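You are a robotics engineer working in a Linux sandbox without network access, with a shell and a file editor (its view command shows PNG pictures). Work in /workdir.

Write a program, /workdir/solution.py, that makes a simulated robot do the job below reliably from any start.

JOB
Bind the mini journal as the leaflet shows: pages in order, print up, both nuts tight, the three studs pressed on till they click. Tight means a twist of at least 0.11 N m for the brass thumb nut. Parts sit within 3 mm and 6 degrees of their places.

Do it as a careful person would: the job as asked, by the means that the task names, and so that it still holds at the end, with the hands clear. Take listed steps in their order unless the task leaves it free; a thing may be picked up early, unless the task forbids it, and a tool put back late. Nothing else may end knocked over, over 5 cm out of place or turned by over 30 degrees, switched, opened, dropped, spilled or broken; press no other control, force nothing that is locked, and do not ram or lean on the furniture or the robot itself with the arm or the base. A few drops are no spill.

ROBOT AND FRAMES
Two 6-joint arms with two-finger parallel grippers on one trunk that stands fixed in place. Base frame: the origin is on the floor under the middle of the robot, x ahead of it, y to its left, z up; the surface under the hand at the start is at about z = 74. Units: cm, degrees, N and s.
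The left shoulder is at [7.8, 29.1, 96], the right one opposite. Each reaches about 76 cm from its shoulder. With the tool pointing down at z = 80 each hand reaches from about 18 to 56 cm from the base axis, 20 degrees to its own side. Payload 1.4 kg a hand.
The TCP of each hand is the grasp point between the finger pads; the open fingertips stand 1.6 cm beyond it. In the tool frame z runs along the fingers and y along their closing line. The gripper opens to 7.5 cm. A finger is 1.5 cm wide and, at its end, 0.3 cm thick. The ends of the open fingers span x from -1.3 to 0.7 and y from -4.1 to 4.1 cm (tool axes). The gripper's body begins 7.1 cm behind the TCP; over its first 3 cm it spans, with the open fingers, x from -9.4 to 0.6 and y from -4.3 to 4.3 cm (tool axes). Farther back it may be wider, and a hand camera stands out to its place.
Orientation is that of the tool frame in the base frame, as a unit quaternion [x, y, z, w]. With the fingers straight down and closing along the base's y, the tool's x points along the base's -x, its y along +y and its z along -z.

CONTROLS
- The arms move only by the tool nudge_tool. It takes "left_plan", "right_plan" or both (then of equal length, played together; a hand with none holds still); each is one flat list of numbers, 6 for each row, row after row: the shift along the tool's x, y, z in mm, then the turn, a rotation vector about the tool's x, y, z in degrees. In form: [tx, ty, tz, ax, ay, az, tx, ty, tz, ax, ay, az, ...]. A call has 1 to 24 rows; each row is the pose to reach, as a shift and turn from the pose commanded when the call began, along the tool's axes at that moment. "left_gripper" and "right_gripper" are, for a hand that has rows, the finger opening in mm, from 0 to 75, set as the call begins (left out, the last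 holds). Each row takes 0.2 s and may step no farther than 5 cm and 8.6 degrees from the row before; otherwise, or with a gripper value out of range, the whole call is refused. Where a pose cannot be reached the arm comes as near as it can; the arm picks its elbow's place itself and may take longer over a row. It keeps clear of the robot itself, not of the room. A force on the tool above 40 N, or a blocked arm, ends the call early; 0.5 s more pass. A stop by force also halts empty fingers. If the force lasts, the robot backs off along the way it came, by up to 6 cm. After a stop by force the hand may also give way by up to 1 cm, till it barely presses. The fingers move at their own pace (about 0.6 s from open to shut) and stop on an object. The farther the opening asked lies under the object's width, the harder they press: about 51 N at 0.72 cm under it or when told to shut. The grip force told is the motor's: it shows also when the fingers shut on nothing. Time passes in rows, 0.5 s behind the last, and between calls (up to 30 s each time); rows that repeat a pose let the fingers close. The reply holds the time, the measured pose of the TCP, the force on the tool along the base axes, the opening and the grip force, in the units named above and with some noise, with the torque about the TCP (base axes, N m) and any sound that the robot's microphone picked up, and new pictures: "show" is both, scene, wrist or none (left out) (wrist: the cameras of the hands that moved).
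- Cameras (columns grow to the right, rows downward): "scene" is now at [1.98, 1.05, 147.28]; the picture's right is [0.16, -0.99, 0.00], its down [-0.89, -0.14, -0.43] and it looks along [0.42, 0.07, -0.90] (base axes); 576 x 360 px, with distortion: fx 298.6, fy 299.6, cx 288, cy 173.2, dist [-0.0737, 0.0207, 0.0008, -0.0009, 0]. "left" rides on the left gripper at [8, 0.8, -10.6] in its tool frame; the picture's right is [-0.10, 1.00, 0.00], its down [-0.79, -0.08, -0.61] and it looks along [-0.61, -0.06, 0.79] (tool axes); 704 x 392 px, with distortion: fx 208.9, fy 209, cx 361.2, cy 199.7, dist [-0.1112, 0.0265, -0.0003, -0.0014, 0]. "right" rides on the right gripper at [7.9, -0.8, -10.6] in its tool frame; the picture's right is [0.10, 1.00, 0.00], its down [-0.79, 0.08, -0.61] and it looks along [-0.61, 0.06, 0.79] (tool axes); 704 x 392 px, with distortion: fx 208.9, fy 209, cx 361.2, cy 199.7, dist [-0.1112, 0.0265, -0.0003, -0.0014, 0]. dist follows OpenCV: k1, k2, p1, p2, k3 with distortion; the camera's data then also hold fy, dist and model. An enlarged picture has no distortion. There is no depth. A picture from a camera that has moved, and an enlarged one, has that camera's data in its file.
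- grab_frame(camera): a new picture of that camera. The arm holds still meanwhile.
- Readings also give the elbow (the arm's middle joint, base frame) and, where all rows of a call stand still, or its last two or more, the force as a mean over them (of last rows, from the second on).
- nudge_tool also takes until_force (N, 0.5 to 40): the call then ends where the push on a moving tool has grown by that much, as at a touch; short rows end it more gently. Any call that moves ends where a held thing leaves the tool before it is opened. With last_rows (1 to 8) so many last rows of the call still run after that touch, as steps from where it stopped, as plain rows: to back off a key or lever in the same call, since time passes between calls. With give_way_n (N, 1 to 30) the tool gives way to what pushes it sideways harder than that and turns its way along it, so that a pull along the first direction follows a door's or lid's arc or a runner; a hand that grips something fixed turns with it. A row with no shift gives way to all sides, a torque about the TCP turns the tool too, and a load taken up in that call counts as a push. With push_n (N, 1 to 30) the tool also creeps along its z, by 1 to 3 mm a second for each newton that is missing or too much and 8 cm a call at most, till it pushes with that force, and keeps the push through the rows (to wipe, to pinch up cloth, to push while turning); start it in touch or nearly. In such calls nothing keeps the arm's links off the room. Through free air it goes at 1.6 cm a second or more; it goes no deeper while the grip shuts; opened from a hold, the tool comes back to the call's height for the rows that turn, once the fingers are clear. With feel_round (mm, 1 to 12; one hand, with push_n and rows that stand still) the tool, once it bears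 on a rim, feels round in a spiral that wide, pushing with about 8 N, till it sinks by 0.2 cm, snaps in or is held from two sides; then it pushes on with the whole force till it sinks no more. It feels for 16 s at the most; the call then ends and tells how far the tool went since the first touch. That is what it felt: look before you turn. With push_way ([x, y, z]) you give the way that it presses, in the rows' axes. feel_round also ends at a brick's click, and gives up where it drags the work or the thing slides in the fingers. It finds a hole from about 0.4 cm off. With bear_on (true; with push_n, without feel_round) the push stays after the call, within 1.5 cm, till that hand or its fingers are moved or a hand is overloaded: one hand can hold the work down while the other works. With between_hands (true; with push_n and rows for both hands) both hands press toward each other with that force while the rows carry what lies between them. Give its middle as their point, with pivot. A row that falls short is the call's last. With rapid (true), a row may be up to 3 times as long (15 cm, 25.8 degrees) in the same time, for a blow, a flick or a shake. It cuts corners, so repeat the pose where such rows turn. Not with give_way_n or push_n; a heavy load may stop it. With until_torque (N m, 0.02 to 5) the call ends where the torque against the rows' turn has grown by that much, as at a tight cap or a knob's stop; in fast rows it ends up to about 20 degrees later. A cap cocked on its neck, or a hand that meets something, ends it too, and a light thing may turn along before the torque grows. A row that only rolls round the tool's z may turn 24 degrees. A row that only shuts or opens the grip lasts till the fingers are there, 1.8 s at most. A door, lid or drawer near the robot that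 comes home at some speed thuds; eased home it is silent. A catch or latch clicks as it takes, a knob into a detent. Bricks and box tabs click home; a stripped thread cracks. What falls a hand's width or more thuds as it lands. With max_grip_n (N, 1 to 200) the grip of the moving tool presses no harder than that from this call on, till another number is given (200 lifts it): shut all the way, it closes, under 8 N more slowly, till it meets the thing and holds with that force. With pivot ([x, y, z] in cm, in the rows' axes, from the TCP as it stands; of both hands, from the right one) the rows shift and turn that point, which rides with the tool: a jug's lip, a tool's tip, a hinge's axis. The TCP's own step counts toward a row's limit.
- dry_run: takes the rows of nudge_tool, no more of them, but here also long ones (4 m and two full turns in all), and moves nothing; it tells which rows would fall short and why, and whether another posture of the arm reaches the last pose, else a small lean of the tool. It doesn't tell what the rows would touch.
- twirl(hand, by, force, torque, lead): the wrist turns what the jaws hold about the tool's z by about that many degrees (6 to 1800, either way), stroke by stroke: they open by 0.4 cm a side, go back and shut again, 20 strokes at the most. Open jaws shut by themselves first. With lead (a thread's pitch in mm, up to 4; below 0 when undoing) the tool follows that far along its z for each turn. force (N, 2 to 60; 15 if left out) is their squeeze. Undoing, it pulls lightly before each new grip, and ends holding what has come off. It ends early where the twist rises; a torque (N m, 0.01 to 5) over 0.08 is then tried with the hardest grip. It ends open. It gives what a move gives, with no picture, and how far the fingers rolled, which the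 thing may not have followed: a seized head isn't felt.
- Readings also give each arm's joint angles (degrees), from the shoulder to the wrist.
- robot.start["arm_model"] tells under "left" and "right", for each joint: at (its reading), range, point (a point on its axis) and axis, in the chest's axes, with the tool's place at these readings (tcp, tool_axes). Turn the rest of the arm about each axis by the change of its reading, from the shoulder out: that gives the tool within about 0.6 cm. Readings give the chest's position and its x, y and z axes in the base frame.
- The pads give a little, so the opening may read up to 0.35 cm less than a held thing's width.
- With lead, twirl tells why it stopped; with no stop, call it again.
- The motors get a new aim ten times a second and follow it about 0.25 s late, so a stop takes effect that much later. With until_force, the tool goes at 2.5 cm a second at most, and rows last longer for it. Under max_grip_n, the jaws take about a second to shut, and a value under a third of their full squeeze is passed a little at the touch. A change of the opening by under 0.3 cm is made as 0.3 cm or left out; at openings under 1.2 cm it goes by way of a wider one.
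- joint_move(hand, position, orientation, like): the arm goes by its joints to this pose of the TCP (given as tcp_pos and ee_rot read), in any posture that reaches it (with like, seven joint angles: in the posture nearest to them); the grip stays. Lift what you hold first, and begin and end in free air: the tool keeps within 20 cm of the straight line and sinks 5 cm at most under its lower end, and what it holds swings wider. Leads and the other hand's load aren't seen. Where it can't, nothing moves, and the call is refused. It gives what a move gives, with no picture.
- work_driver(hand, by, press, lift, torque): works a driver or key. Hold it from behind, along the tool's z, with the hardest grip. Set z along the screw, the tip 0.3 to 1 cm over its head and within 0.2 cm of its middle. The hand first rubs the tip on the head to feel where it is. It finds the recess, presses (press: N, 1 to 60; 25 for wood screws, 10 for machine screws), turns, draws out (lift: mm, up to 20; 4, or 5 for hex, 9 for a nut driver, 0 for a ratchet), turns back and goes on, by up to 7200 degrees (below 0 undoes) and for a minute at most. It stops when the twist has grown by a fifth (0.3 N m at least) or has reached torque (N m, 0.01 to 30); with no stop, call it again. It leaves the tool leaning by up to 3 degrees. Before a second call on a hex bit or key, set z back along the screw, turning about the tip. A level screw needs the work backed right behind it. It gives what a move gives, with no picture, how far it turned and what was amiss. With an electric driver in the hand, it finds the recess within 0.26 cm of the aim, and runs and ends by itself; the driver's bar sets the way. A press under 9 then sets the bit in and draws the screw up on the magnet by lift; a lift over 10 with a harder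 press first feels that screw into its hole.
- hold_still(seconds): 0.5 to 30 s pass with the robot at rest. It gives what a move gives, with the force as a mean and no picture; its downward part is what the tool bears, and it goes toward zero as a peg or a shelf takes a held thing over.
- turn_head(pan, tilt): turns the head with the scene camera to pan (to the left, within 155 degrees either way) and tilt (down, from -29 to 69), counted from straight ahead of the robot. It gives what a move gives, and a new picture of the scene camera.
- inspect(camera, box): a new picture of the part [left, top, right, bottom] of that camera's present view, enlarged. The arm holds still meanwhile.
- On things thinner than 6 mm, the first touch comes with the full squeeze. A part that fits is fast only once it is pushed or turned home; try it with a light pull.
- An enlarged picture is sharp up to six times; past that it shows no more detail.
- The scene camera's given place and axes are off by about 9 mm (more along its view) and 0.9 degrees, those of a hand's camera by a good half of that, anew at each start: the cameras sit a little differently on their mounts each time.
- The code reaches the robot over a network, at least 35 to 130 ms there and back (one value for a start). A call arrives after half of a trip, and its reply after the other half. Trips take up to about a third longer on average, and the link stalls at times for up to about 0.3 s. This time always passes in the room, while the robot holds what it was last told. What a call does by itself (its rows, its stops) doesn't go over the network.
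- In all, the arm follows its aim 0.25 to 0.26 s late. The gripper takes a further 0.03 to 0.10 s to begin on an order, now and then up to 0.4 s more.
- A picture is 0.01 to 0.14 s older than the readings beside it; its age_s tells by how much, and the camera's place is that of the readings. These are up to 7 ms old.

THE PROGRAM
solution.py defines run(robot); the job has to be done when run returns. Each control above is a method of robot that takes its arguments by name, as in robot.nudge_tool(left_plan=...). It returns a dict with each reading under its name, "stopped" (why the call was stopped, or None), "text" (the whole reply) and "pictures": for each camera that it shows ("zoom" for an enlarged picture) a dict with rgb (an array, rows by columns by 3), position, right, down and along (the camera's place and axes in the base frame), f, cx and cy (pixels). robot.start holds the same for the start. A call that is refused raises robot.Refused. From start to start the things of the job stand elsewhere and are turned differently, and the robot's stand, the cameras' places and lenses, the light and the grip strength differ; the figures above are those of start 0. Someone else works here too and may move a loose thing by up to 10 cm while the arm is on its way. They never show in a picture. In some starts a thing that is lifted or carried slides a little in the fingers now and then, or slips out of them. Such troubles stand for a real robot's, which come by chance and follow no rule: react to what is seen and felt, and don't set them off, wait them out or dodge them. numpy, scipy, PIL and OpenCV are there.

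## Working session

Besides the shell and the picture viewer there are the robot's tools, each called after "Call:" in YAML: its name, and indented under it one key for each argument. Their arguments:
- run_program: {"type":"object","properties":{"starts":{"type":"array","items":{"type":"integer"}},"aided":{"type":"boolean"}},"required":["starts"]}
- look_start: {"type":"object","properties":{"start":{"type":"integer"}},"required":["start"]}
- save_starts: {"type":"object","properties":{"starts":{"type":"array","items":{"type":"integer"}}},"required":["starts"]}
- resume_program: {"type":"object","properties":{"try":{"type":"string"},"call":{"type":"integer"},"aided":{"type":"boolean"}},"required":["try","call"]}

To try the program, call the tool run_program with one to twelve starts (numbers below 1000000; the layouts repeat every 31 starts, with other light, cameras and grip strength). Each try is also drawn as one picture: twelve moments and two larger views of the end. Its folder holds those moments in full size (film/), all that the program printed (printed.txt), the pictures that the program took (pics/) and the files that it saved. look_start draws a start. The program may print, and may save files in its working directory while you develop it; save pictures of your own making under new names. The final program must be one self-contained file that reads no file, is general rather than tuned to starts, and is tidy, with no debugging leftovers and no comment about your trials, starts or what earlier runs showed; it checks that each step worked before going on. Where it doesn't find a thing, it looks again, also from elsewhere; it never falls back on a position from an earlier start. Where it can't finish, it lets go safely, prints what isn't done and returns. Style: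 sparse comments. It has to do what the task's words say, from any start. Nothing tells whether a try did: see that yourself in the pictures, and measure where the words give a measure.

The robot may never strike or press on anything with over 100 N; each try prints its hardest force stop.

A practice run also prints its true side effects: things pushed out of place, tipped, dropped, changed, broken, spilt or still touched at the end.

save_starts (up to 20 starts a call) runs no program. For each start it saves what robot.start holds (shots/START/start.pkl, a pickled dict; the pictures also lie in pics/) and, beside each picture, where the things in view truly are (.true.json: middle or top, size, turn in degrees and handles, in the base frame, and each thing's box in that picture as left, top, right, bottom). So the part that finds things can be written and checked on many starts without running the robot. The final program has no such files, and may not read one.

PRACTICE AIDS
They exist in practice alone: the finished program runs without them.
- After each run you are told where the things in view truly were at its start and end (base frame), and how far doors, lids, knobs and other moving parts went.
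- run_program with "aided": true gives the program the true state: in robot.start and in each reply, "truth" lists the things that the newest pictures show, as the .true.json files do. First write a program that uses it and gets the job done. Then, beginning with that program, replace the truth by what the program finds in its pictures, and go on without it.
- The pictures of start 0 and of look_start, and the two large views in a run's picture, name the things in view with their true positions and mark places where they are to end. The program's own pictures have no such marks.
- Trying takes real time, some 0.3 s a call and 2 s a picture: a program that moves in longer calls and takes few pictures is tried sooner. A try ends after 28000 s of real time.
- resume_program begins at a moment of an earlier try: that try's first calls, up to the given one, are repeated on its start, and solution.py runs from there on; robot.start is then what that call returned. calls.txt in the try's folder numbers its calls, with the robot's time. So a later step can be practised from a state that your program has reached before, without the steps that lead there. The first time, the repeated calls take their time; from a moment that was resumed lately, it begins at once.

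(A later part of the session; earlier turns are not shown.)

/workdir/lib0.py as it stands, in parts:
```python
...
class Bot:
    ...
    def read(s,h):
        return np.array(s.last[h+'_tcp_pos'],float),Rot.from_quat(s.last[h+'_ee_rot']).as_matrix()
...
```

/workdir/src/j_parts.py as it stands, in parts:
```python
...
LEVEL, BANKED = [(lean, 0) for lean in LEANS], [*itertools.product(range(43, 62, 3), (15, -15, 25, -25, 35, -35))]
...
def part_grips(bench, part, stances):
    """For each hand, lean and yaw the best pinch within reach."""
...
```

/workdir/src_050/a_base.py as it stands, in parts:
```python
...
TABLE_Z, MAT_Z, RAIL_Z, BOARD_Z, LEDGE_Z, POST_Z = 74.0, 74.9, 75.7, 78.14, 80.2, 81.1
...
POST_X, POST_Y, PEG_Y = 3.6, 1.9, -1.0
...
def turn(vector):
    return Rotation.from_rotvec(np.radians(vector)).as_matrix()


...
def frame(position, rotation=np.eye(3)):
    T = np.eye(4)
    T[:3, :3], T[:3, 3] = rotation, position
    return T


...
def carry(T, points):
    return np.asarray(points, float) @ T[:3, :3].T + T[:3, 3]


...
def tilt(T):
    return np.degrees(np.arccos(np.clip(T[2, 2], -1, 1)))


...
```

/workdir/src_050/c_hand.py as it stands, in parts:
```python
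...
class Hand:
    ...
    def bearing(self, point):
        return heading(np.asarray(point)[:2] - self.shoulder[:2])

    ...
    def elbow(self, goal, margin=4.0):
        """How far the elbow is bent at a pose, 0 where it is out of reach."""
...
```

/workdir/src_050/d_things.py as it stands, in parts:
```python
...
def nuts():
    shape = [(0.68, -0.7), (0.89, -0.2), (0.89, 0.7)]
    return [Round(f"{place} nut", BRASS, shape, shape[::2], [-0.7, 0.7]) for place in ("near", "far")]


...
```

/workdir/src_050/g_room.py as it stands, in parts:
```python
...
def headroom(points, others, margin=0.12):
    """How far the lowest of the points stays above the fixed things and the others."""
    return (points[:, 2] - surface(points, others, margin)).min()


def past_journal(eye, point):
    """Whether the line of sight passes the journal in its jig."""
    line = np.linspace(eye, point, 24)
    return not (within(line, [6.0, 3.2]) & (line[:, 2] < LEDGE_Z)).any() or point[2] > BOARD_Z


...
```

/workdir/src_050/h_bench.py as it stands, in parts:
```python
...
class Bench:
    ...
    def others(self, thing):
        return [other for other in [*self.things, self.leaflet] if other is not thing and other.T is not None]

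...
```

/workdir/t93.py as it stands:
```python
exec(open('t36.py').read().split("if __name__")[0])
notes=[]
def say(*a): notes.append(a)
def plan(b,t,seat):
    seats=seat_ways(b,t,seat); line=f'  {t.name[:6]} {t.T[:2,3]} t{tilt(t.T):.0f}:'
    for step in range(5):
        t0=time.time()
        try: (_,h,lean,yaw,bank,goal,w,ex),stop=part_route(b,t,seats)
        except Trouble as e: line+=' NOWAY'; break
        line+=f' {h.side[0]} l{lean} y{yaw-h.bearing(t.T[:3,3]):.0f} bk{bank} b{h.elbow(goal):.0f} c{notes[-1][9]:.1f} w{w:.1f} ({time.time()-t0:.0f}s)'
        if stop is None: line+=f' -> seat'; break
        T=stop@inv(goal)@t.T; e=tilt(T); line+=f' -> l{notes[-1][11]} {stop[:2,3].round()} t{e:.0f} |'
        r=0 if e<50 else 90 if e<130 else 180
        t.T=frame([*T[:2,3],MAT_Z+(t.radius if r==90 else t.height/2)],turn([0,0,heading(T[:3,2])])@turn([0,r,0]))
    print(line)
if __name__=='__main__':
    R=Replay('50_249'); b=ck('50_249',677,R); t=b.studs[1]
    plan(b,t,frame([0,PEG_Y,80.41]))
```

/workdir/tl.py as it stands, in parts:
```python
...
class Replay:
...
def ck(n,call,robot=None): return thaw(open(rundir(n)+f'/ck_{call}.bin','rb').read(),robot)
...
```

```bash
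cd /workdir && grep -n "==\|TROUBLE\|lies\|set down\|leaflet\|between\|settled" runs/050_start248/dbg.txt | sed -n '1,200p' | grep -v "page\|cover\|strip" | head -40; cat > t94.py <<'EOF'
exec(open('tl.py').read())
say=print
R=Replay('50_248'); b=ck('50_248',312,R); t=b.nuts[0]; print(t.T[:3,3],tilt(t.T),[(x.name,x.T[:3,3]) for x in b.things[11:]], b.leaflet.T[:3,3])
t.T=frame([16.1,5.3,TABLE_Z+t.radius],turn([0,90,0]))
for h in b.hands: print(h.side,h.shoulder,h.bearing(t.T[:3,3]))
for st in (LEVEL,BANKED):
    g=sorted(part_grips(b,t,st),key=lambda g:g.cost)
    for x in g[:12]: print(round(x.cost,1),x.hand.side,x.lean,round(x.yaw),x.bank,x.width,x.extra,round(x.hand.elbow(x.goal)),past_journal(carry(x.goal, x.hand.mount[:3, 3]), t.T[:3,3]),round(headroom(carry(x.goal,x.hand.body),b.others(t),margin=1.1),2))
    print(len(g))
EOF
python3 t94.py
```

```text
1:[9 13]    leaflet [24.37  0.26] 14.0
227:[315 456]    lies [16.09  5.35 74.89] tilt 89.94 -0.29 [1.77, 1.75, 1.52] 0.88 False 73 [([28.9, -0.1, 75.6], 48.0, 0), ([53.6, 13.9, 74.8], 90.0, 90)]
228:[315 456] == near nut 13.24 right lean 51 yaw 89.71 cost 6.39 then 0 1 [ -2. -28.] 1.4 1.6 bank 0
229:[321 488]    lies [16.16  6.3  75.04] tilt 90.04 -0.35 [0.65, 0.61, 0.49] 0.83 False 21 [([28.9, -0.1, 75.6], 48.0, 0), ([53.6, 13.9, 74.8], 90.0, 90)]
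230:[321 488] == near nut 14.88 right lean 51 yaw 79.65 cost 7.17 then 51 1 [ -2.53 -36.26] 1.4 1.6 bank 0
231:[325 511]    lies [16.03  5.12 74.91] tilt 89.98 -0.49 [1.45, 1.43, 1.14] 0.77 False 19 [([28.9, -0.1, 75.6], 48.0, 0), ([53.6, 13.9, 74.8], 90.0, 90)]
232:[325 511] == near nut 16.29 right lean 51 yaw 89.51 cost 9.44 then 0 1 [ -2. -28.] 1.4 1.6 bank 0
233:[329 533]    lies [16.24  6.03 74.99] tilt 89.56 -0.43 [1.21, 1.17, 1.11] 0.83 False 21 [([28.9, -0.1, 75.6], 48.0, 0), ([53.6, 13.9, 74.8], 90.0, 90)]
234:[329 533] == near nut 19.73 right lean 51 yaw 79.57 cost 12.06 then 47 1 [ -2.44 -26.79] 1.4 1.6 bank 0
235:[333 554]    lies [16.04  5.17 74.91] tilt 89.96 -0.65 [1.52, 1.51, 1.34] 0.8 False 20 [([28.9, -0.1, 75.6], 48.0, 0), ([53.6, 13.9, 74.8], 90.0, 90)]
236:[333 554] == near nut 19.32 right lean 51 yaw 89.35 cost 12.47 then 0 1 [ -2. -28.] 1.4 1.6 bank 0
237:[337 578]    lies [16.08  5.25 74.88] tilt 90.02 -0.51 [1.65, 1.49, 1.35] 0.87 False 21 [([28.9, -0.1, 75.6], 48.0, 0), ([53.6, 13.9, 74.8], 90.0, 90)]
238:[340 581]    between [-0.   -0.02 -0.02] 0.73 9
239:[348 591]    settled [-0.35 -0.12 -0.56 -0.47  0.92  0.3 ] 25.8
240:[348 591] TROUBLE the fingers can't get at the near nut
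241:[356 606]    lies [16.07  5.38 74.89] tilt 90.01 -0.15 [1.72, 1.72, 1.67] 0.9 False 73 [([28.9, -0.1, 75.6], 48.0, 0), ([53.6, 13.9, 74.8], 90.0, 90)]
242:[356 606] == near nut 21.78 right lean 51 yaw 89.85 cost 14.93 then 0 1 [ -2. -28.] 1.4 1.6 bank 0
243:[362 641]    lies [16.08  5.29 74.87] tilt 89.98 -0.62 [1.73, 1.71, 1.66] 0.88 False 23 [([28.9, -0.1, 75.6], 48.0, 0), ([53.6, 13.9, 74.8], 90.0, 90)]
244:[365 643]    between [-0.01 -0.   -0.01] 0.82 12
245:[373 653]    settled [ 0.06 -0.01  0.22 -0.24 -0.15  0.01] 23.0
246:[374 655] TROUBLE the fingers missed the near nut
247:[382 671] TROUBLE the near nut isn't where it was expected
248:[391 682]    leaflet [24.37  0.26] 14.0
250:[395 693]    lies [19.18 12.24 74.89] tilt 90.57 -101.78 [2.58, 2.53, 1.56] 0.92 True 40 [([28.9, -0.1, 75.6], 48.0, 0), ([56.7, 20.7, 74.8], -12.0, 90)]
251:[395 693] == near nut 4.41 left lean -30 yaw -101.78 cost 2.19 then 51 0 [0.99 9.58] 1.78 1.6 bank 0
253:[402 702]    between [-0.09 -0.02 -0.  ] 0.78 23
254:[402 702]    settled [-0.06  0.04  0.04 -0.17  0.18 -0.02] 28.7
258:[412 715]    set down [ 1.64 10.38 75.75] 10.42 [ 0.23 -0.05  0.07  0.36 -0.05 -0.02]
259:[417 723]    lies [ 1.4  10.15 75.6 ] tilt 0.01 148.3 [2.31, 1.19, 0.88] 0.67 True 103 [([28.9, -0.1, 75.6], 48.0, 0), ([38.9, 18.7, 75.6], 110.0, 0)]
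260:[417 723] == near nut -1.45 left lean 0 yaw 340 cost 0.55 then None 0 None 1.78 1.6 bank 0
262:[424 736]    between [-0.   -0.04  0.  ] 0.78 44
263:[424 736]    settled [-0.03  0.01 -0.03  0.    0.02 -0.  ] 101.7
274:[444 753] == strokes left 14.0 150.0
303:[528 963]    lies [-8.59 -8.54 75.6 ] tilt 0.02 108.61 [2.09, 0.99, 0.65] 0.82 True 68 [([28.9, -0.1, 75.6], 48.0, 0), ([34.0, 10.4, 80.8], 23.0, 0)]
304:[528 963] == far nut -1.32 left lean 0 yaw 280 cost 0.68 then None 0 None 1.78 1.6 bank 0
306:[535 978]    between [-0.01  0.01  0.  ] 0.82 36
307:[535 978]    settled [-0.1  -0.04 -0.05 -0.06  0.01  0.09] 94.2
320:[560 1000] == strokes left 14.0 150.0
349:[645 1224]    lies [-13.96 -39.71  74.45] tilt 0.01 97.38 [1.73, 1.22, 1.18] 0.83 False 49 [([23.5, -31.3, 74.4], 1.0, 0)]
350:[645 1224] == blue stud 1.91 right lean -10 yaw 70 cost 1.58 then -10 0 [ -7.2  -10.56] 1.5 1.6 bank 0
[16.41  5.46 74.7 ] 0.0 [('near nut', array([16.41,  5.46, 74.7 ])), ('far nut', array([-8.49, -8.65, 75.6 ])), ('blue stud', array([-14.  , -39.85,  74.45])), ('green stud', array([-12.15,  -7.9 ,  75.35])), ('red stud', array([-15.53,  -3.78,  74.45]))] [24.37  0.26 74.  ]
left [-31.32  21.15  91.92] -18.481599498339598
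right [-31.65 -38.85  91.92] 42.75610406221471
0.4 left 15 0 0 1.78 1.6 67 True 4.37
0.5 left 20 0 0 1.78 1.6 77 True 4.65
0.7 left 10 0 0 1.78 1.6 55 True 4.07
0.8 left 25 0 0 1.78 1.6 84 True 4.88
0.9 left 30 0 0 1.78 1.6 92 True 4.74
1.0 left 35 0 0 1.78 1.6 99 True 3.58
1.1 left 40 0 0 1.78 1.6 105 True 2.36
1.1 left 45 0 0 1.78 1.6 111 True 1.1
1.2 left 47 0 0 1.78 1.6 113 True 0.6
1.4 left 5 0 0 1.78 1.6 41 True 3.13
2.0 left 15 -8 0 1.78 1.6 67 True 4.37
2.0 left 15 8 0 1.78 1.6 66 True 3.53
111
4.0 left 49 0 15 1.78 1.6 114 True 1.42
4.0 left 46 0 15 1.78 1.6 111 True 2.19
4.0 left 43 0 15 1.78 1.6 107 True 2.95
4.5 left 52 0 15 1.78 1.0 116 True 0.67
5.3 right 46 0 15 1.78 1.6 36 True 0.88
5.6 left 49 8 15 1.78 1.6 110 True 0.43
5.6 left 46 8 15 1.78 1.6 107 True 1.19
5.6 left 43 8 15 1.78 1.6 104 True 1.95
6.1 left 43 -8 15 1.78 1.6 110 True 2.7
6.5 right 43 0 15 1.78 1.6 22 True 1.64
6.8 left 46 -8 15 1.78 1.0 113 True 1.68
6.9 right 49 0 15 1.78 1.6 44 True 0.12
28
```

```bash
cd /workdir && cat > t94.py <<'EOF'
exec(open('t93.py').read().split("if __name__=='__main__':\n    R=")[0])
R=Replay('50_248'); b=ck('50_248',312,R); t=b.nuts[0]
t.T=frame([16.1,5.3,TABLE_Z+t.radius],turn([0,90,0]))
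plan(b,t,frame([-3.6,POST_Y,80.82]))
EOF
python3 t94.py; grep -n "orange\|lying\|flat\|took\|touch\|TROUBLE\|found\|laid" runs/050_start265/dbg.txt | sed -n '/== orange/,/DONE orange/p' | cut -c1-200
```

```text
  near n [16.1  5.3] t90: l l15 y18 bk0 b67 c0.4 w1.8 (5s) -> l15 [ 2. 10.] t90 | l l-30 y30 bk0 b60 c0.5 w1.8 (3s) -> l51 [ 1. 32.] t9 | l l0 y3 bk0 b101 c0.6 w1.8 (7s) -> seat
134:[185 264] == orange page -0.6 left lean 0.0 [0.  0.  1.3] None
135:[188 268]    lying [ -7.49 -13.95  75.89] [-0.03  0.1   0.05] 0.93 61
136:[188 268]    flat 0.03 0.93
137:[190 270]    lying [ -7.49 -13.96  75.89] [0.01 0.11 0.01] 0.93 46
138:[190 270]    flat 0.03 0.93
140:[195 276]    took 5.5 depth 0.3
143:[198 282] TROUBLE the left hand was stopped: stopped in row 5 (left hand): the held thing left the tool; the commanded pose is now the measured one
144:[206 291]    found [ 0.4  -1.21 79.37] [ 0.34 -0.01  1.45] [1.67, 1.67, 1.67, 1.67] 0.96 [([42.9, 7.3, 79.3], -89.0, 0)]
145:[206 291] == orange page 1.4 left lean 0.0 [0.  0.  1.6] None
146:[209 296]    lying [ 0.4  -1.2  79.37] [-0.04  0.13  1.43] 0.95 90
147:[209 296]    flat -1.89 0.19
148:[211 298]    lying [ 0.4  -1.2  79.35] [0.03 0.08 1.43] 0.97 70
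149:[211 298]    flat -1.91 0.31
150:[214 302]    touch [-0.1   0.01 -0.06  0.17  0.28 -0.05] [1.3, -1.3, 1.2]
152:[216 304]    took 5.47 depth 0.06
153:[217 306] TROUBLE the left hand was stopped: stopped in row 3 (left hand): the held thing left the tool; the commanded pose is now the measured one
154:[225 316]    found [ 0.15 -1.07 79.36] [ 0.12 -0.06  0.  ] [1.63, 1.63, 1.63, 1.63] 0.94 [([42.6, 7.4, 79.3], -90.0, 0)]
155:[225 316] == orange page 1.4 left lean 0.0 [0.  0.  1.6] None
156:[228 321]    lying [ 0.15 -1.07 79.35] [0.23 0.04 0.06] 0.99 93
157:[228 321]    flat -1.91 0.38
158:[230 323]    lying [ 0.15 -1.07 79.36] [0.09 0.1  0.05] 0.95 73
159:[230 323]    flat -1.9 0.39
160:[235 330]    touch [-0.05 -0.1  -0.07  0.2   0.33  0.02] [2.0, -1.3, 1.3]
162:[237 332]    took 5.47 depth 0.06
163:[238 333] TROUBLE the left hand was stopped: stopped in row 3 (left hand): the held thing left the tool; the commanded pose is now the measured one
164:[246 343]    found [ 0.11 -1.12 79.36] [ 0.26 -0.02  0.48] [1.66, 1.65, 1.65, 1.65] 0.96 [([42.6, 7.4, 79.3], -90.0, 0)]
165:[246 343] == orange page 1.4 left lean 0.0 [0.  0.  1.6] None
166:[249 348]    lying [ 0.11 -1.11 79.35] [0.12 0.05 0.49] 0.97 93
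167:[249 348]    flat -1.91 0.35
168:[251 350]    lying [ 0.1  -1.11 79.36] [0.11 0.14 0.5 ] 0.97 73
169:[251 350]    flat -1.9 0.35
170:[254 354]    touch [-0.28 -0.06 -0.1   0.32  0.69 -0.31] [-2.4, 0.9, 0.1]
172:[256 356]    took 5.47 depth 0.08
173:[257 358] TROUBLE the left hand was stopped: stopped in row 4 (left hand): the held thing left the tool; the commanded pose is now the measured one
174:[265 368]    found [ 0.03 -1.12 79.37] [ 0.29 -0.06  0.43] [1.64, 1.64, 1.64, 1.63] 0.95 [([42.5, 7.4, 79.3], -90.0, 0)]
175:[265 368] == orange page 1.4 left lean 0.0 [0.  0.  1.6] None
176:[268 373]    lying [ 0.04 -1.11 79.35] [0.09 0.03 0.42] 0.99 92
177:[268 373]    flat -1.91 0.38
178:[270 374]    lying [ 0.03 -1.11 79.37] [0.08 0.17 0.46] 0.98 71
179:[270 374]    flat -1.89 0.42
180:[274 380]    touch [-0.14  0.01 -0.03  0.4   0.52 -0.06] [0.2, -0.8, 0.9]
182:[276 382]    took 5.47 depth 0.05
183:[277 384] TROUBLE the left hand was stopped: stopped in row 4 (left hand): the held thing left the tool; the commanded pose is now the measured one
184:[285 394]    found [-0.06 -1.11 79.37] [ 0.25 -0.25  0.38] [1.59, 1.59, 1.59, 1.59] 0.94 [([42.4, 7.4, 79.3], -90.0, 0)]
185:[285 394] == orange page 1.4 left lean 0.0 [0.  0.  1.6] None
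186:[288 398]    lying [-0.06 -1.1  79.36] [0.1  0.04 0.38] 0.99 95
187:[288 398]    flat -1.9 0.38
188:[290 400]    lying [-0.07 -1.1  79.37] [0.08 0.14 0.4 ] 0.96 74
189:[290 400]    flat -1.89 0.42
190:[293 405]    touch [-0.18 -0.17 -0.04  0.35  0.25 -0.35] [1.8, -0.6, 0.5]
192:[295 407]    took 5.47 depth 0.05
193:[296 409] TROUBLE the left hand was stopped: stopped in row 4 (left hand): the held thing left the tool; the commanded pose is now the measured one
194:[304 418]    found [-0.26 -1.27 79.36] [ 0.46 -0.11  0.27] [1.56, 1.56, 1.56, 1.56] 0.94 [([42.2, 7.2, 79.3], -90.0, 0)]
195:[304 418] == orange page 1.4 left lean 0.0 [0.  0.  1.6] None
196:[307 423]    lying [-0.26 -1.27 79.36] [-0.33 -0.27  0.15] 0.99 95
197:[307 423]    flat -0.04 0.99
198:[309 425]    lying [-0.26 -1.27 79.35] [-0.02 -0.05  0.2 ] 0.95 76
199:[309 425]    flat -0.05 0.96
200:[313 431]    touch [-0.28 -0.14 -0.08  0.36  0.49 -0.41] [0.3, 0.1, 0.3]
202:[315 433]    took 5.47 depth 0.08
216:[337 458]    laid [-0.03  0.02  0.   -0.03  0.05 -0.01] [-0.    0.1   0.37] 0.94 108 [([42.5, 8.6, 79.3], -90.0, 0)]
217:[337 458] DONE orange page
```

```bash
cd /workdir && cat src/d_things.py
```

```text
def tones(rgb, grey):
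    return np.log((rgb + 8) / (grey + 8))


def circle(radius, z, count=40):
    a = np.arange(count) * 2 * np.pi / count
    return np.c_[radius * np.cos(a), radius * np.sin(a), np.full(count, z)]


def edges_near(view, uv, out, span, like=None, plain=0.0):
    """The edges within span pixels of uv along out, and their weights.

    With like, those where it falls count fully, and other strong ones by plain.
    """
    k = np.arange(-2 * span - 6, 2 * span + 7) / 2
    beside = np.array([[-1.3], [0], [1.3]]) * (out[:, ::-1] * [1, -1])[:, None, None]
    profile = view.sample(uv[:, None, None] + k[:, None, None] * out[:, None, None] + beside).mean(2)
    rise = norm(profile[:, 8:-4] - profile[:, 4:-8], axis=2) / view.grey.mean()
    score = np.sqrt(rise) * np.exp(-0.5 * (k[6:-6] / span) ** 2)
    if like is None:
        score *= 0.5 * (rise > 0.06)
    else:
        likes = like(profile)
        score *= np.maximum(likes[:, :-12], plain * (rise > 0.1)) * (1.02 - likes[:, 12:])
    score = score[:, 1:-1] * (rise[:, 1:-1] >= rise[:, :-2]) * (rise[:, 1:-1] > rise[:, 2:])
    rows, i = np.arange(len(uv)), score.argmax(1)
    before, peak, after = rise[rows, i], rise[rows, i + 1], rise[rows, i + 2]
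    offset = k[i + 7] + 0.25 * (before - after) / np.minimum(before - 2 * peak + after, -1e-9)
    weight = np.minimum(score[rows, i] / 0.25, 1) * (score[rows, i] > 0.04) * view.inside(uv, span + 4)
    return uv + (offset * (weight > 0))[:, None] * out, weight


class Thing:
    """Something whose pose T is fitted to its edges in pictures.

    Its marks are, for each piece of edge: its point, how that may swell, the number of its edge,
    the way out of it in the picture, and the pixel and weight of the edge found there.
    In the fingers it may shift and turn by slip, and the share hidden of its edges doesn't show.
    """

    T = view = None
    refuted, failed, astray, certain = (), (), False, False

    def fit(self, views, prior, sigma, start=None):
        """The pose, and the share of its edges that the pictures bear out."""
        T = prior if start is None else start
        for reach, noise, give in ((0.4, 3.5, 0.2), (0.3, 2.0, 0.2), (0.18, 1.1, 0.6), (0.11, 0.6, 1), (0.09, 0.5, 1)):
            spans = [int(np.clip(reach * view.f[0] / norm(T[:3, 3] - view.T[:3, 3]), 3, 25)) for view in views]
            marks = [self.marks(view, T, span, reach < 0.15) for view, span in zip(views, spans)]
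            edge, weight = (np.concatenate([m[i] for m in marks]) for i in (2, 5))
            swells = np.ones(marks[0][1].shape[2])

            def misses(step):
                pose = moved(T, step[:6])
                return np.concatenate([((view.project(carry(pose, points + swell @ step[6:])) - found) * out).sum(1)
                                       for view, (points, swell, _, out, found, _) in zip(views, marks)]) / noise

            step = best_step(misses, 0.7 * weight, np.r_[gap(T, prior), 0 * swells], np.r_[sigma, give * swells])
            good = (np.abs(misses(step)) < 2.8) & (weight > 0)
            T = moved(T, step[:6])
        counts = np.bincount(edge, minlength=6)
        self.shares = np.where(counts > 0, np.bincount(edge, good, 6) / np.maximum(counts, 1), np.nan)
        return T, self.sureness()

    def find(self, views, prior, sigma, *wider, hidden=0.0):
        """The pose within sigma of prior or, where the pictures speak against that, within a wider spread.

        hidden is the share of its edges that isn't expected to show.
        """
        T, sureness = self.fit(views, prior, sigma)
        for spread in wider:
            strained = norm(gap(T, prior) / sigma) > 4.5
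            if sureness < 0.85 * (1 - hidden) or strained:
                fits = [self.fit(views, prior, spread, start) for start in [T] + self.search(views, prior, spread)]
                best = max(fits, key=lambda fit: fit[1])
                if strained or best[1] > sureness + 0.07:
                    (T, sureness), sigma = best, spread
        self.sure = sureness
        if sureness < self.least_sure * (1 - hidden):
            raise Trouble(f"the {self.name} isn't where it was expected")
        return T


class Sheet(Thing):
    """A page, the cover or the strip. Its frame lies in the middle of its top, y toward the spine."""

    least_sure, slip, hidden = 0.45, [0.15, 0.3, 0.4, 3, 6, 3], 0.0

    def __init__(self, name, width, length, colour, thickness=0.16, margin=0.9):
        self.name, self.width, self.length, self.thickness = name, width, length, thickness
        self.colour, self.spare = np.array(colour), 0.04
        self.holes = np.array([[x, width / 2 - margin, 0] for x in (-POST_X, POST_X)])
        self.shell = np.array([[x * length / 2, y * width / 2, 0] for x in (-1, 1) for y in (-1, 1)])
        xs = np.linspace(0.4 - length / 2, length / 2 - 0.4, 30)
        ys = np.linspace(0.35 - width / 2, width / 2 - 0.35, int(3 * width) + 2)
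        edges = [(np.array([[x, s * width / 2, 0] for x in xs]), np.tile([0, s, 0], (len(xs), 1))) for s in (-1, 1)]
        edges += [(np.array([[s * length / 2, y, 0] for y in ys]), np.tile([s, 0, 0], (len(ys), 1))) for s in (-1, 1)]
        edges += [(hole + circle(0.3, 0, 16), -circle(1, 0, 16)) for hole in self.holes]
        self.points, self.normals = (np.vstack(a) for a in zip(*edges))
        self.edge = np.concatenate([[i] * len(e[0]) for i, e in enumerate(edges)])
        sides, along = np.eye(6)[self.edge, :4], np.where(self.edge < 2, *(self.points[:, :2] / self.shell[-1, :2]).T)
        vague = 0.025 if thickness < 0.2 else 0.06
        self.swell = self.normals[:, :, None] * np.c_[vague * sides, vague / 2 * sides * along[:, None], 0.03 * (self.edge > 3)][:, None]
        self.face = np.array([[x, y, 0] for x in 0.9 * xs for y in np.linspace(-0.3, 0.3, 5) * width])
        self.underside = np.vstack([self.face, self.points]) - thickness * UP

    def like(self, tone, colour=None):
        """How well tones match its colour, from 0 to 1, with allowance for shade."""
        colour = self.colour if colour is None else colour
        light = tone.mean(-1) - colour.mean()
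        vivid = norm(colour - colour.mean())
        hue = norm(tone - colour - light[..., None], axis=-1) / (0.05 + 0.25 * vivid)
        return np.exp(-0.5 * hue ** 2 - 0.5 * (light / (np.where(light < 0, 0.5, 0.2) + 0.6 * vivid)) ** 2)

    def marks(self, view, T, span, fine):
        seen = tones(view.sample(view.project(carry(T, self.face))), view.grey)
        seen = np.median(seen - seen.mean(1, keepdims=True), 0) + np.percentile(seen.mean(1), 75)
        colour = seen if self.like(seen) > 0.3 else self.colour
        points, normals = carry(T, self.points), self.normals @ T[:3, :3].T
        uv = view.project(points)
        out = unit(view.project(points + 0.02 * np.cross(T[:3, 2], normals)) - uv)[:, ::-1] * [1, -1]
        out *= np.sign((out * (view.project(points + 0.02 * normals) - uv)).sum(1, keepdims=True))
        found = edges_near(view, uv, out, span, lambda rgb: self.like(tones(rgb, view.grey), colour))
        return self.points, self.swell, self.edge, out, *found

    def matcher(self, views):
        """A function that tells, for steps from a pose, how well its outline there frames its colour, to that reach."""
        likes = [cv2.GaussianBlur(self.like(tones(view.rgb, view.grey)).astype(np.float32), (0, 0), 1.5) for view in views]

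        def match(T, steps, reach):
            depth = np.where(self.edge < 4, min(reach, self.width / 3), min(reach, 0.25))[:, None] * self.normals
            local = np.vstack([(self.points - depth)[::2], (self.points + depth)[::2], self.face[::7]]) @ T[:3, :3].T
            points = np.einsum("nij,kj->nki", turn(steps[:, 3:]), local) + T[:3, 3] + steps[:, None, :3]
            seen = np.mean([view.sample(view.project(points), like) for view, like in zip(views, likes)], axis=0)
            inner, outer, face = (part.mean(1) for part in np.split(seen, np.array([1, 2]) * len(depth[::2]), axis=1))
            return inner - outer + max(reach - 0.5, 0) * (face - outer)

        return match

    def home_in(self, match, T, spread):
        """Scatters poses about T, ever closer about those that match best."""
        random, mean, spread = np.random.default_rng(0), np.zeros(6), np.array(spread, float)
        for reach in (0.7, 0.55, 0.4, 0.3, 0.2, 0.14):
            steps = mean + spread * random.standard_normal((600, 6))
            best = steps[np.argsort(-match(T, steps, reach))[:25]]
            mean, spread = best.mean(0), 0.15 * spread + best.std(0)
        return moved(T, best[0])

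    def search(self, views, T, spread):
        T = self.home_in(self.matcher(views), T, spread)
        return [T @ frame([x, 0, 0]) for x in (0, -0.3, 0.3)]

    def size_up(self, views, place, others):
        """Finds how it lies, flat or leaning, within some 10 cm of place."""
        match, fits, start = self.matcher(views), [], frame(place * [1, 1, 0])
        steps = np.random.default_rng(0).standard_normal((8000, 6)) * [5, 5, 0, 22, 14, 22]
        below = np.einsum("nij,kj->nki", turn(steps[:, 3:]), self.underside[::7]) + start[:3, 3] + steps[:, None, :3]
        steps[:, 2] = (surface(below + TABLE_Z * UP, others) - below[..., 2]).max(1)
        scores = match(start, steps, 1.0)
        for _ in range(6):
            step = steps[scores.argmax()]
            scores[norm((steps - step) / [2, 2, 2, 25, 15, 20], axis=1) < 1.3] = -9
            T = self.home_in(match, self.home_in(match, moved(start, step), [1, 1, 1, 15, 10, 12]), [0.4, 0.4, 0.4, 6, 3, 3])
            for pose in (T, T @ frame([0, 0, 0], turn([0, 0, 180]))):
                pose, sureness = self.fit(views, pose, [0.5, 0.5, 0.5, 5, 5, 5])
                fits.append((sureness + match(pose, np.zeros((1, 6)), 0.3)[0] + 0.04 * pose[0, 0], sureness, pose))
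        self.fits = sorted(fits, key=lambda fit: -fit[0])  #D
        score, sureness, T = max(fits, key=lambda fit: fit[0])
        if score < 0.8 or sureness < self.least_sure:
            raise Trouble(f"the {self.name} isn't where it was expected")
        return T

    def sureness(self):
        return self.shares.mean()

    def spot(self, views, others):
        """How well, up to about 1, and where its colour best fills its outline. Places on the jig count less."""
        xs, ys, spots = lattice(*BENCH, 0.25)
        near = lattice([-7, -7], [7, 7], 0.25)[2]
        half, best, pose = self.shell[-1, :2], 0, None
        free = ~within(spots, JIG_HALF + [1.5, 0.5]) & (surface(at_level(spots, RAIL_Z), others) < 78)
        places = [(RAIL_Z, 1.6 * free), (BOARD_Z + 1, 0.55 * within(spots, JIG_HALF + 7))]
        for view, (level, weight) in itertools.product(views, places):
            for place in self.refuted:
                weight = weight * np.where(norm(spots - place[:2], axis=-1) < 6, 0.4, 1)
            plan = view.plan(level, xs, ys)
            like = (weight * self.like(tones(plan, view.grey))).astype(np.float32)
            for yaw in range(-90, 90, 6):
                local = near @ turn([0, 0, yaw])[:2, :2]
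                inside, around = within(local, half - 0.1), within(local, half + 1.2) & ~within(local, half + 0.3)
                score = cv2.filter2D(like, -1, inside / inside.sum(), borderType=cv2.BORDER_CONSTANT)
                score -= cv2.filter2D(like + ~plan.any(-1), -1, around / around.sum(), borderType=cv2.BORDER_REPLICATE)
                i, j = np.unravel_index(score.argmax(), score.shape)
                if score[i, j] > best:
                    best, pose = score[i, j], frame([xs[i], ys[j], level + self.thickness], turn([0, 0, yaw]))
        return best, pose

    def top_at(self, points, margin=0.0):
        local = carry(inv(self.T), points)
        return within(local, self.shell[-1, :2] + margin) * (points[..., 2] - local[..., 2])


class Round(Thing):
    """A nut, stud, post or peg. Its frame lies in its middle, z along its axis toward its top.

    shape lists the rings (radius, z) that make its outline, lines the rings that show on its ends,
    bores the ends (z) that show a dark hole.
    """

    least_sure, slip, hidden = 0.4, [0.06, 0.06, 0.4, 2, 2, 2], 0.4

    def __init__(self, name, hue, shape, lines=(), bores=()):
        self.name, self.hue, self.bores = name, np.array(hue) - 1 / 3, bores
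        self.lines = [*lines, *[(0.26, z) for z in bores]]
        self.shell = self.underside = np.vstack([circle(*ring) for ring in shape])
        self.radius, self.height = self.shell[:, 0].max(), np.ptp(self.shell[:, 2])
        self.width = 2 * self.radius
        self.waist = np.linspace(*[z for radius, z in shape if radius == self.radius], 9)[:, None] * UP
        self.clicked = False

    def like(self, rgb, grey, faintest=0.3):
        """How well pixels match its hue, from 0 to 1, whatever their brightness."""
        c = rgb / grey
        c = (c - c.mean(-1, keepdims=True)) / (c.sum(-1, keepdims=True) + 0.15)
        share = c @ self.hue / (self.hue @ self.hue)
        off = norm(c - share[..., None] * self.hue, axis=-1) / norm(self.hue) / np.maximum(share, 0.3)
        return np.clip((share - faintest) / 0.33, 0, 1) * np.exp(-(off / 0.4) ** 4)

    def blob(self, rgb, grey, radius, level, faintest=0.28):
        """Its hue against the background's, with the holes within and, but on the light cover, the glare; radius is in pixels."""
        small, large = (cv2.getStructuringElement(cv2.MORPH_ELLIPSE, (2 * int(k * radius) + 1,) * 2) for k in (0.5, 1.7))
        like, light = self.like(rgb, grey, faintest).astype(np.float32), rgb.mean(-1) + 1
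        behind = cv2.morphologyEx(like, cv2.MORPH_OPEN, large)
        like = (like - behind) / np.maximum(1 - behind, 0.4)
        glare = light / np.maximum(cv2.morphologyEx(light, cv2.MORPH_OPEN, large), 1.3 * grey.mean())
        glare = np.clip(6 * (glare - 1.25), 0, 1).astype(np.float32) * cv2.dilate(like, small, iterations=3)
        return cv2.morphologyEx(np.maximum(like, glare * (rgb.max(-1) > 225) * (level < BOARD_Z)), cv2.MORPH_CLOSE, small)

    def outline(self, view, T, count=60):
        """Points on the part of its outline that is in sight, and the ways out of it in the picture."""
        uv = view.project(carry(T, self.shell))
        hull = cv2.convexHull(uv.astype(np.float32), returnPoints=False)[:, 0]
        hull = np.r_[hull, hull[0]]
        sides = np.diff(uv[hull], axis=0)
        run = np.r_[0, np.cumsum(norm(sides, axis=1))]
        at = (np.arange(count) + 0.5) / count * run[-1]
        points = np.stack([np.interp(at, run, c) for c in self.shell[hull].T], 1)
        shown = in_sight(view, carry(T, points))
        shown |= shown.sum() < 15
        return points[shown], unit(sides[np.searchsorted(run, at) - 1][shown, ::-1] * [1, -1])

    def marks(self, view, T, span, fine):
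        points, out = self.outline(view, T)
        found = edges_near(view, view.project(carry(T, points)), out, span, lambda rgb: self.like(rgb, view.grey), 0.3)
        marks, eye = [(points, np.zeros(len(out), int), out, *found)], unit(carry(inv(T), view.T[:3, 3]))
        for i, (radius, z) in enumerate(self.lines, 1):
            points = circle(radius, z, int(16 + 20 * radius))
            if fine and eye[2] * np.sign(z) > 0.25 and in_sight(view, carry(T, points)).mean() > 0.6:
                uv = view.project(carry(T, points))
                out = unit((np.roll(uv, 1, 0) - np.roll(uv, -1, 0))[:, ::-1] * [1, -1])
                found, weight = edges_near(view, uv, out, max(span // 2, 2))
                marks.append((points, np.full(len(out), i), out, found, weight * in_sight(view, carry(T, points))))
        points, *rest = (np.concatenate(a) for a in zip(*marks))
        return points, points[:, :, None] * 0.03, *rest

    def sureness(self):
        return self.shares[0]

    def matcher(self, view, place):
        """A function that shifts a pose near place, level and within reach, to where its outline best holds the blob.

        It also gives how well that is, in areas of its end.
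        """
        scale = 14 * norm(place - view.T[:3, 3]) / view.f[0] / self.radius
        corner = view.project(place) - 60 / scale
        M = np.c_[scale * np.eye(2), -scale * corner]
        crop = cv2.warpAffine(cv2.GaussianBlur(view.rgb, (0, 0), 0.4 / scale), M, (120, 120))
        votes = 2 * self.blob(crop, view.grey, 14, place[2]) - 1

        def match(T, reach):
            mask = np.zeros((120, 120), np.uint8)
            uv = (view.project(carry(T, self.outline(view, T)[0])) - corner) * scale
            cv2.fillConvexPoly(mask, np.round(16 * uv).astype(np.int32), 1, shift=4)
            n = int(14 * reach / self.radius)
            score = cv2.matchTemplate(np.pad(votes, n, constant_values=-1), mask.astype(np.float32), cv2.TM_CCORR)
            shift = np.array(np.unravel_index(score.argmax(), score.shape))[::-1] - n
            return frame(view.on_level(view.project(T[:3, 3]) + shift / scale, T[2, 3]), T[:3, :3]), score.max() / 616

        return match

    def search(self, views, T, spread):
        return [self.matcher(views[0], T[:3, 3])(T, 3 * spread[0])[0]]

    def bore_shows(self, view, T):
        """Above 0 where the holes that face the camera are seen dark, below 0 where they are missing."""
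        eye, shows = unit(carry(inv(T), view.T[:3, 3])), 0
        for z in self.bores:
            hole, face = carry(T, circle(0.12, z)), carry(T, circle(0.45, z))
            dark, light = (np.median(view.sample(view.project(ring)).max(-1)) for ring in (hole, face))
            facing = np.clip(eye[2] * np.sign(z) / 0.2 - 0.7, 0, 1) * in_sight(view, hole).mean()
            shows += facing * np.clip(0.7 - dark / (light + 5), -0.3, 0.3)
        return shows

    def size_up(self, views, place, others):
        """Finds how it lies near place: upright, upside down, leaning or on its side, and on what."""
        matchers = [self.matcher(view, place) for view in views]
        pixel, fits = views[-1].project(matchers[-1](frame(place), 2.2)[0][:3, 3]), []
        lies = [(0, 0), (180, 0), *itertools.product((45, 90, 135), range(0, 360, 30))]
        for level, (tipped, way) in itertools.product({TABLE_Z, MAT_Z, *surface(place + circle(1, 0, 6), others)}, lies):
            R = turn([0, 0, way]) @ turn([0, tipped, 0])
            T = matchers[-1](frame(views[-1].on_level(pixel, level - (self.shell @ R[2]).min()), R), 0.6)[0]
            under = surface(T[:3, 3] + circle(0.8 if tipped % 90 else 0.35, 0, 6), others)
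            if np.abs(under - level).min() > 0.05 or (tipped % 90 and np.ptp(under) < 0.3):
                continue
            give, poses, score = 12 if tipped % 180 else 0.1, [], 0
            for view, match in zip(views, matchers):
                pose, sureness = self.fit([view], T, [0.4, 0.4, 0.02 + give / 80, give, give, give], match(T, 0.4)[0])
                score += match(pose, 0)[1] + self.bore_shows(view, pose) + sureness + 0.7 * np.nansum(self.shares[1:] - 0.55)
                poses.append(pose[:3, 2:])
            odd = 0.1 * (tipped > 0) + 0.2 * (12 < tilt(pose) % 90 < 78) + abs(headroom(carry(pose, self.shell), others, margin=-0.2))
            fits.append((score / len(views) - odd - 0.6 * norm(np.ptp(poses, axis=0)), sureness, pose))
        self.fits = sorted(fits, key=lambda fit: -fit[0])  #D
        score, sureness, T = max(fits, key=lambda fit: fit[0], default=(0, 0, None))
        if score < 0.5 or sureness < self.least_sure:
            raise Trouble(f"the {self.name} isn't where it was expected")
        self.certain = all(rival < score - 0.6 for rival, _, pose in fits if pose[:3, 2] @ T[:3, 2] < 0.9)
        return T

    def spot(self, views, others):
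        """How well, up to 1, and where a disc of its hue stands out best, on the bench or on the journal."""
        bench, journal = lattice(*BENCH, 0.15), lattice([-8, -6], [8, 6], 0.15)
        away = norm(lattice([-2.4, -2.4], [2.4, 2.4], 0.15)[2], axis=-1)
        disc, ring = away < self.radius, np.abs(away - self.radius - 0.9) < 0.4
        best, pose, stack = 0, None, surface(np.zeros((1, 3)), [other for other in others if isinstance(other, Sheet)])[0]
        for (xs, ys, spots), level in ((bench, MAT_Z + 0.6), (journal, stack + 0.6 * self.height)):
            points = at_level(spots, level)
            if spots is journal[2]:
                weight = 1.0 * within(spots, [5.6, 2.9]) * (stack > LEDGE_Z - 0.35)
            else:
                weight = 1.0 * within(spots - BENCH.mean(0), np.ptp(BENCH, axis=0) / 2 - 2)
                weight *= surface(points, others, margin=0) < 77
            for other in others:
                if isinstance(other, Round) and (other.hue == self.hue).all():
                    weight *= norm(spots - other.T[:2, 3], axis=-1) > 1.5
            for place in self.refuted:
                weight *= 1 - 0.7 * (norm(spots - place[:2], axis=-1) < 1.5)
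            for view in views:
                plan = view.plan(level, xs, ys)
                if spots is journal[2]:
                    blob = self.like(plan, view.grey).astype(np.float32) * within(view.through(points, stack), [5.8, 3.0])
                else:
                    blob = self.blob(plan, view.grey, self.radius / 0.15, level, 0.18)
                    blob[blob > 0] *= np.where(behind(view, points[blob > 0], others), 0.45, 1)
                score = weight * (cv2.filter2D(blob, -1, disc / disc.sum()) - 2 * cv2.filter2D(blob + ~plan.any(-1), -1, ring / ring.sum()))
                at = np.unravel_index(score.argmax(), score.shape)
                if score[at] > best:
                    under = stack if spots is journal[2] else MAT_Z if within(points[at], MAT_HALF + 0.1) else TABLE_Z
                    best, pose = score[at], frame(view.on_level(view.project(points[at]), under + self.height / 2))
        return best, pose

    def top_at(self, points, margin=0.0):
        return (norm(points[..., :2] - self.T[:2, 3], axis=-1) < self.radius + 0.1 + margin) * carry(self.T, self.shell)[:, 2].max()


BRASS = (0.52, 0.37, 0.11)
POST = Round("post", BRASS, [(0.25, -0.5), (0.25, 0.35), (0.15, 0.5)], [(0.15, 0.5)])
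PEG = Round("peg", BRASS, [(0.22, -0.18), (0.22, 0.09), (0.15, 0.18)], [(0.15, 0.18)])


def binding_order():
    """As the leaflet shows; the colours are logarithms against the mat's grey."""
    return [Sheet("red page", 5.6, 11.0, (0.57, -0.30, -0.45)),
            Sheet("yellow page", 5.45, 10.44, (0.72, 0.59, -0.28)),
            Sheet("blue page", 5.6, 11.0, (-0.18, 0.15, 0.53)),
            Sheet("brown page", 5.53, 10.63, (0.32, -0.01, -0.42), thickness=0.3),
            Sheet("pink page", 5.6, 11.0, (0.72, 0.35, 0.43)),
            Sheet("green page", 5.4, 10.2, (0.01, 0.38, -0.17)),
            Sheet("orange page", 5.56, 10.83, (0.69, 0.23, -0.53)),
            Sheet("purple page", 5.46, 10.45, (0.24, -0.12, 0.32)),
            Sheet("teal page", 5.6, 11.0, (-0.47, 0.21, 0.24)),
            Sheet("cover", 5.75, 11.15, (0.73, 0.69, 0.57), thickness=0.24, margin=0.97),
            Sheet("spine strip", 1.8, 11.2, (-0.38, -0.56, -0.66))]


def nuts():
    shape = [(0.68, -0.7), (0.89, -0.2), (0.89, 0.7)]
    return [Round(f"{place} nut", BRASS, shape, shape[::2], [-0.7, 0.7]) for place in ("near", "far")]


def studs():
    """From the near peg to the far one, as the leaflet shows."""
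    kinds = [("blue stud", 0.75, (0.22, 0.28, 0.5)), ("green stud", 0.85, (0.21, 0.49, 0.3)), ("red stud", 0.95, (0.61, 0.22, 0.17))]
    return [Round(name, hue, [(r - 0.05, -0.45), (r, -0.4), (r, 0.33), (r - 0.12, 0.45)], [(r - 0.22, 0.45)], [-0.45])
            for name, r, hue in kinds]
```

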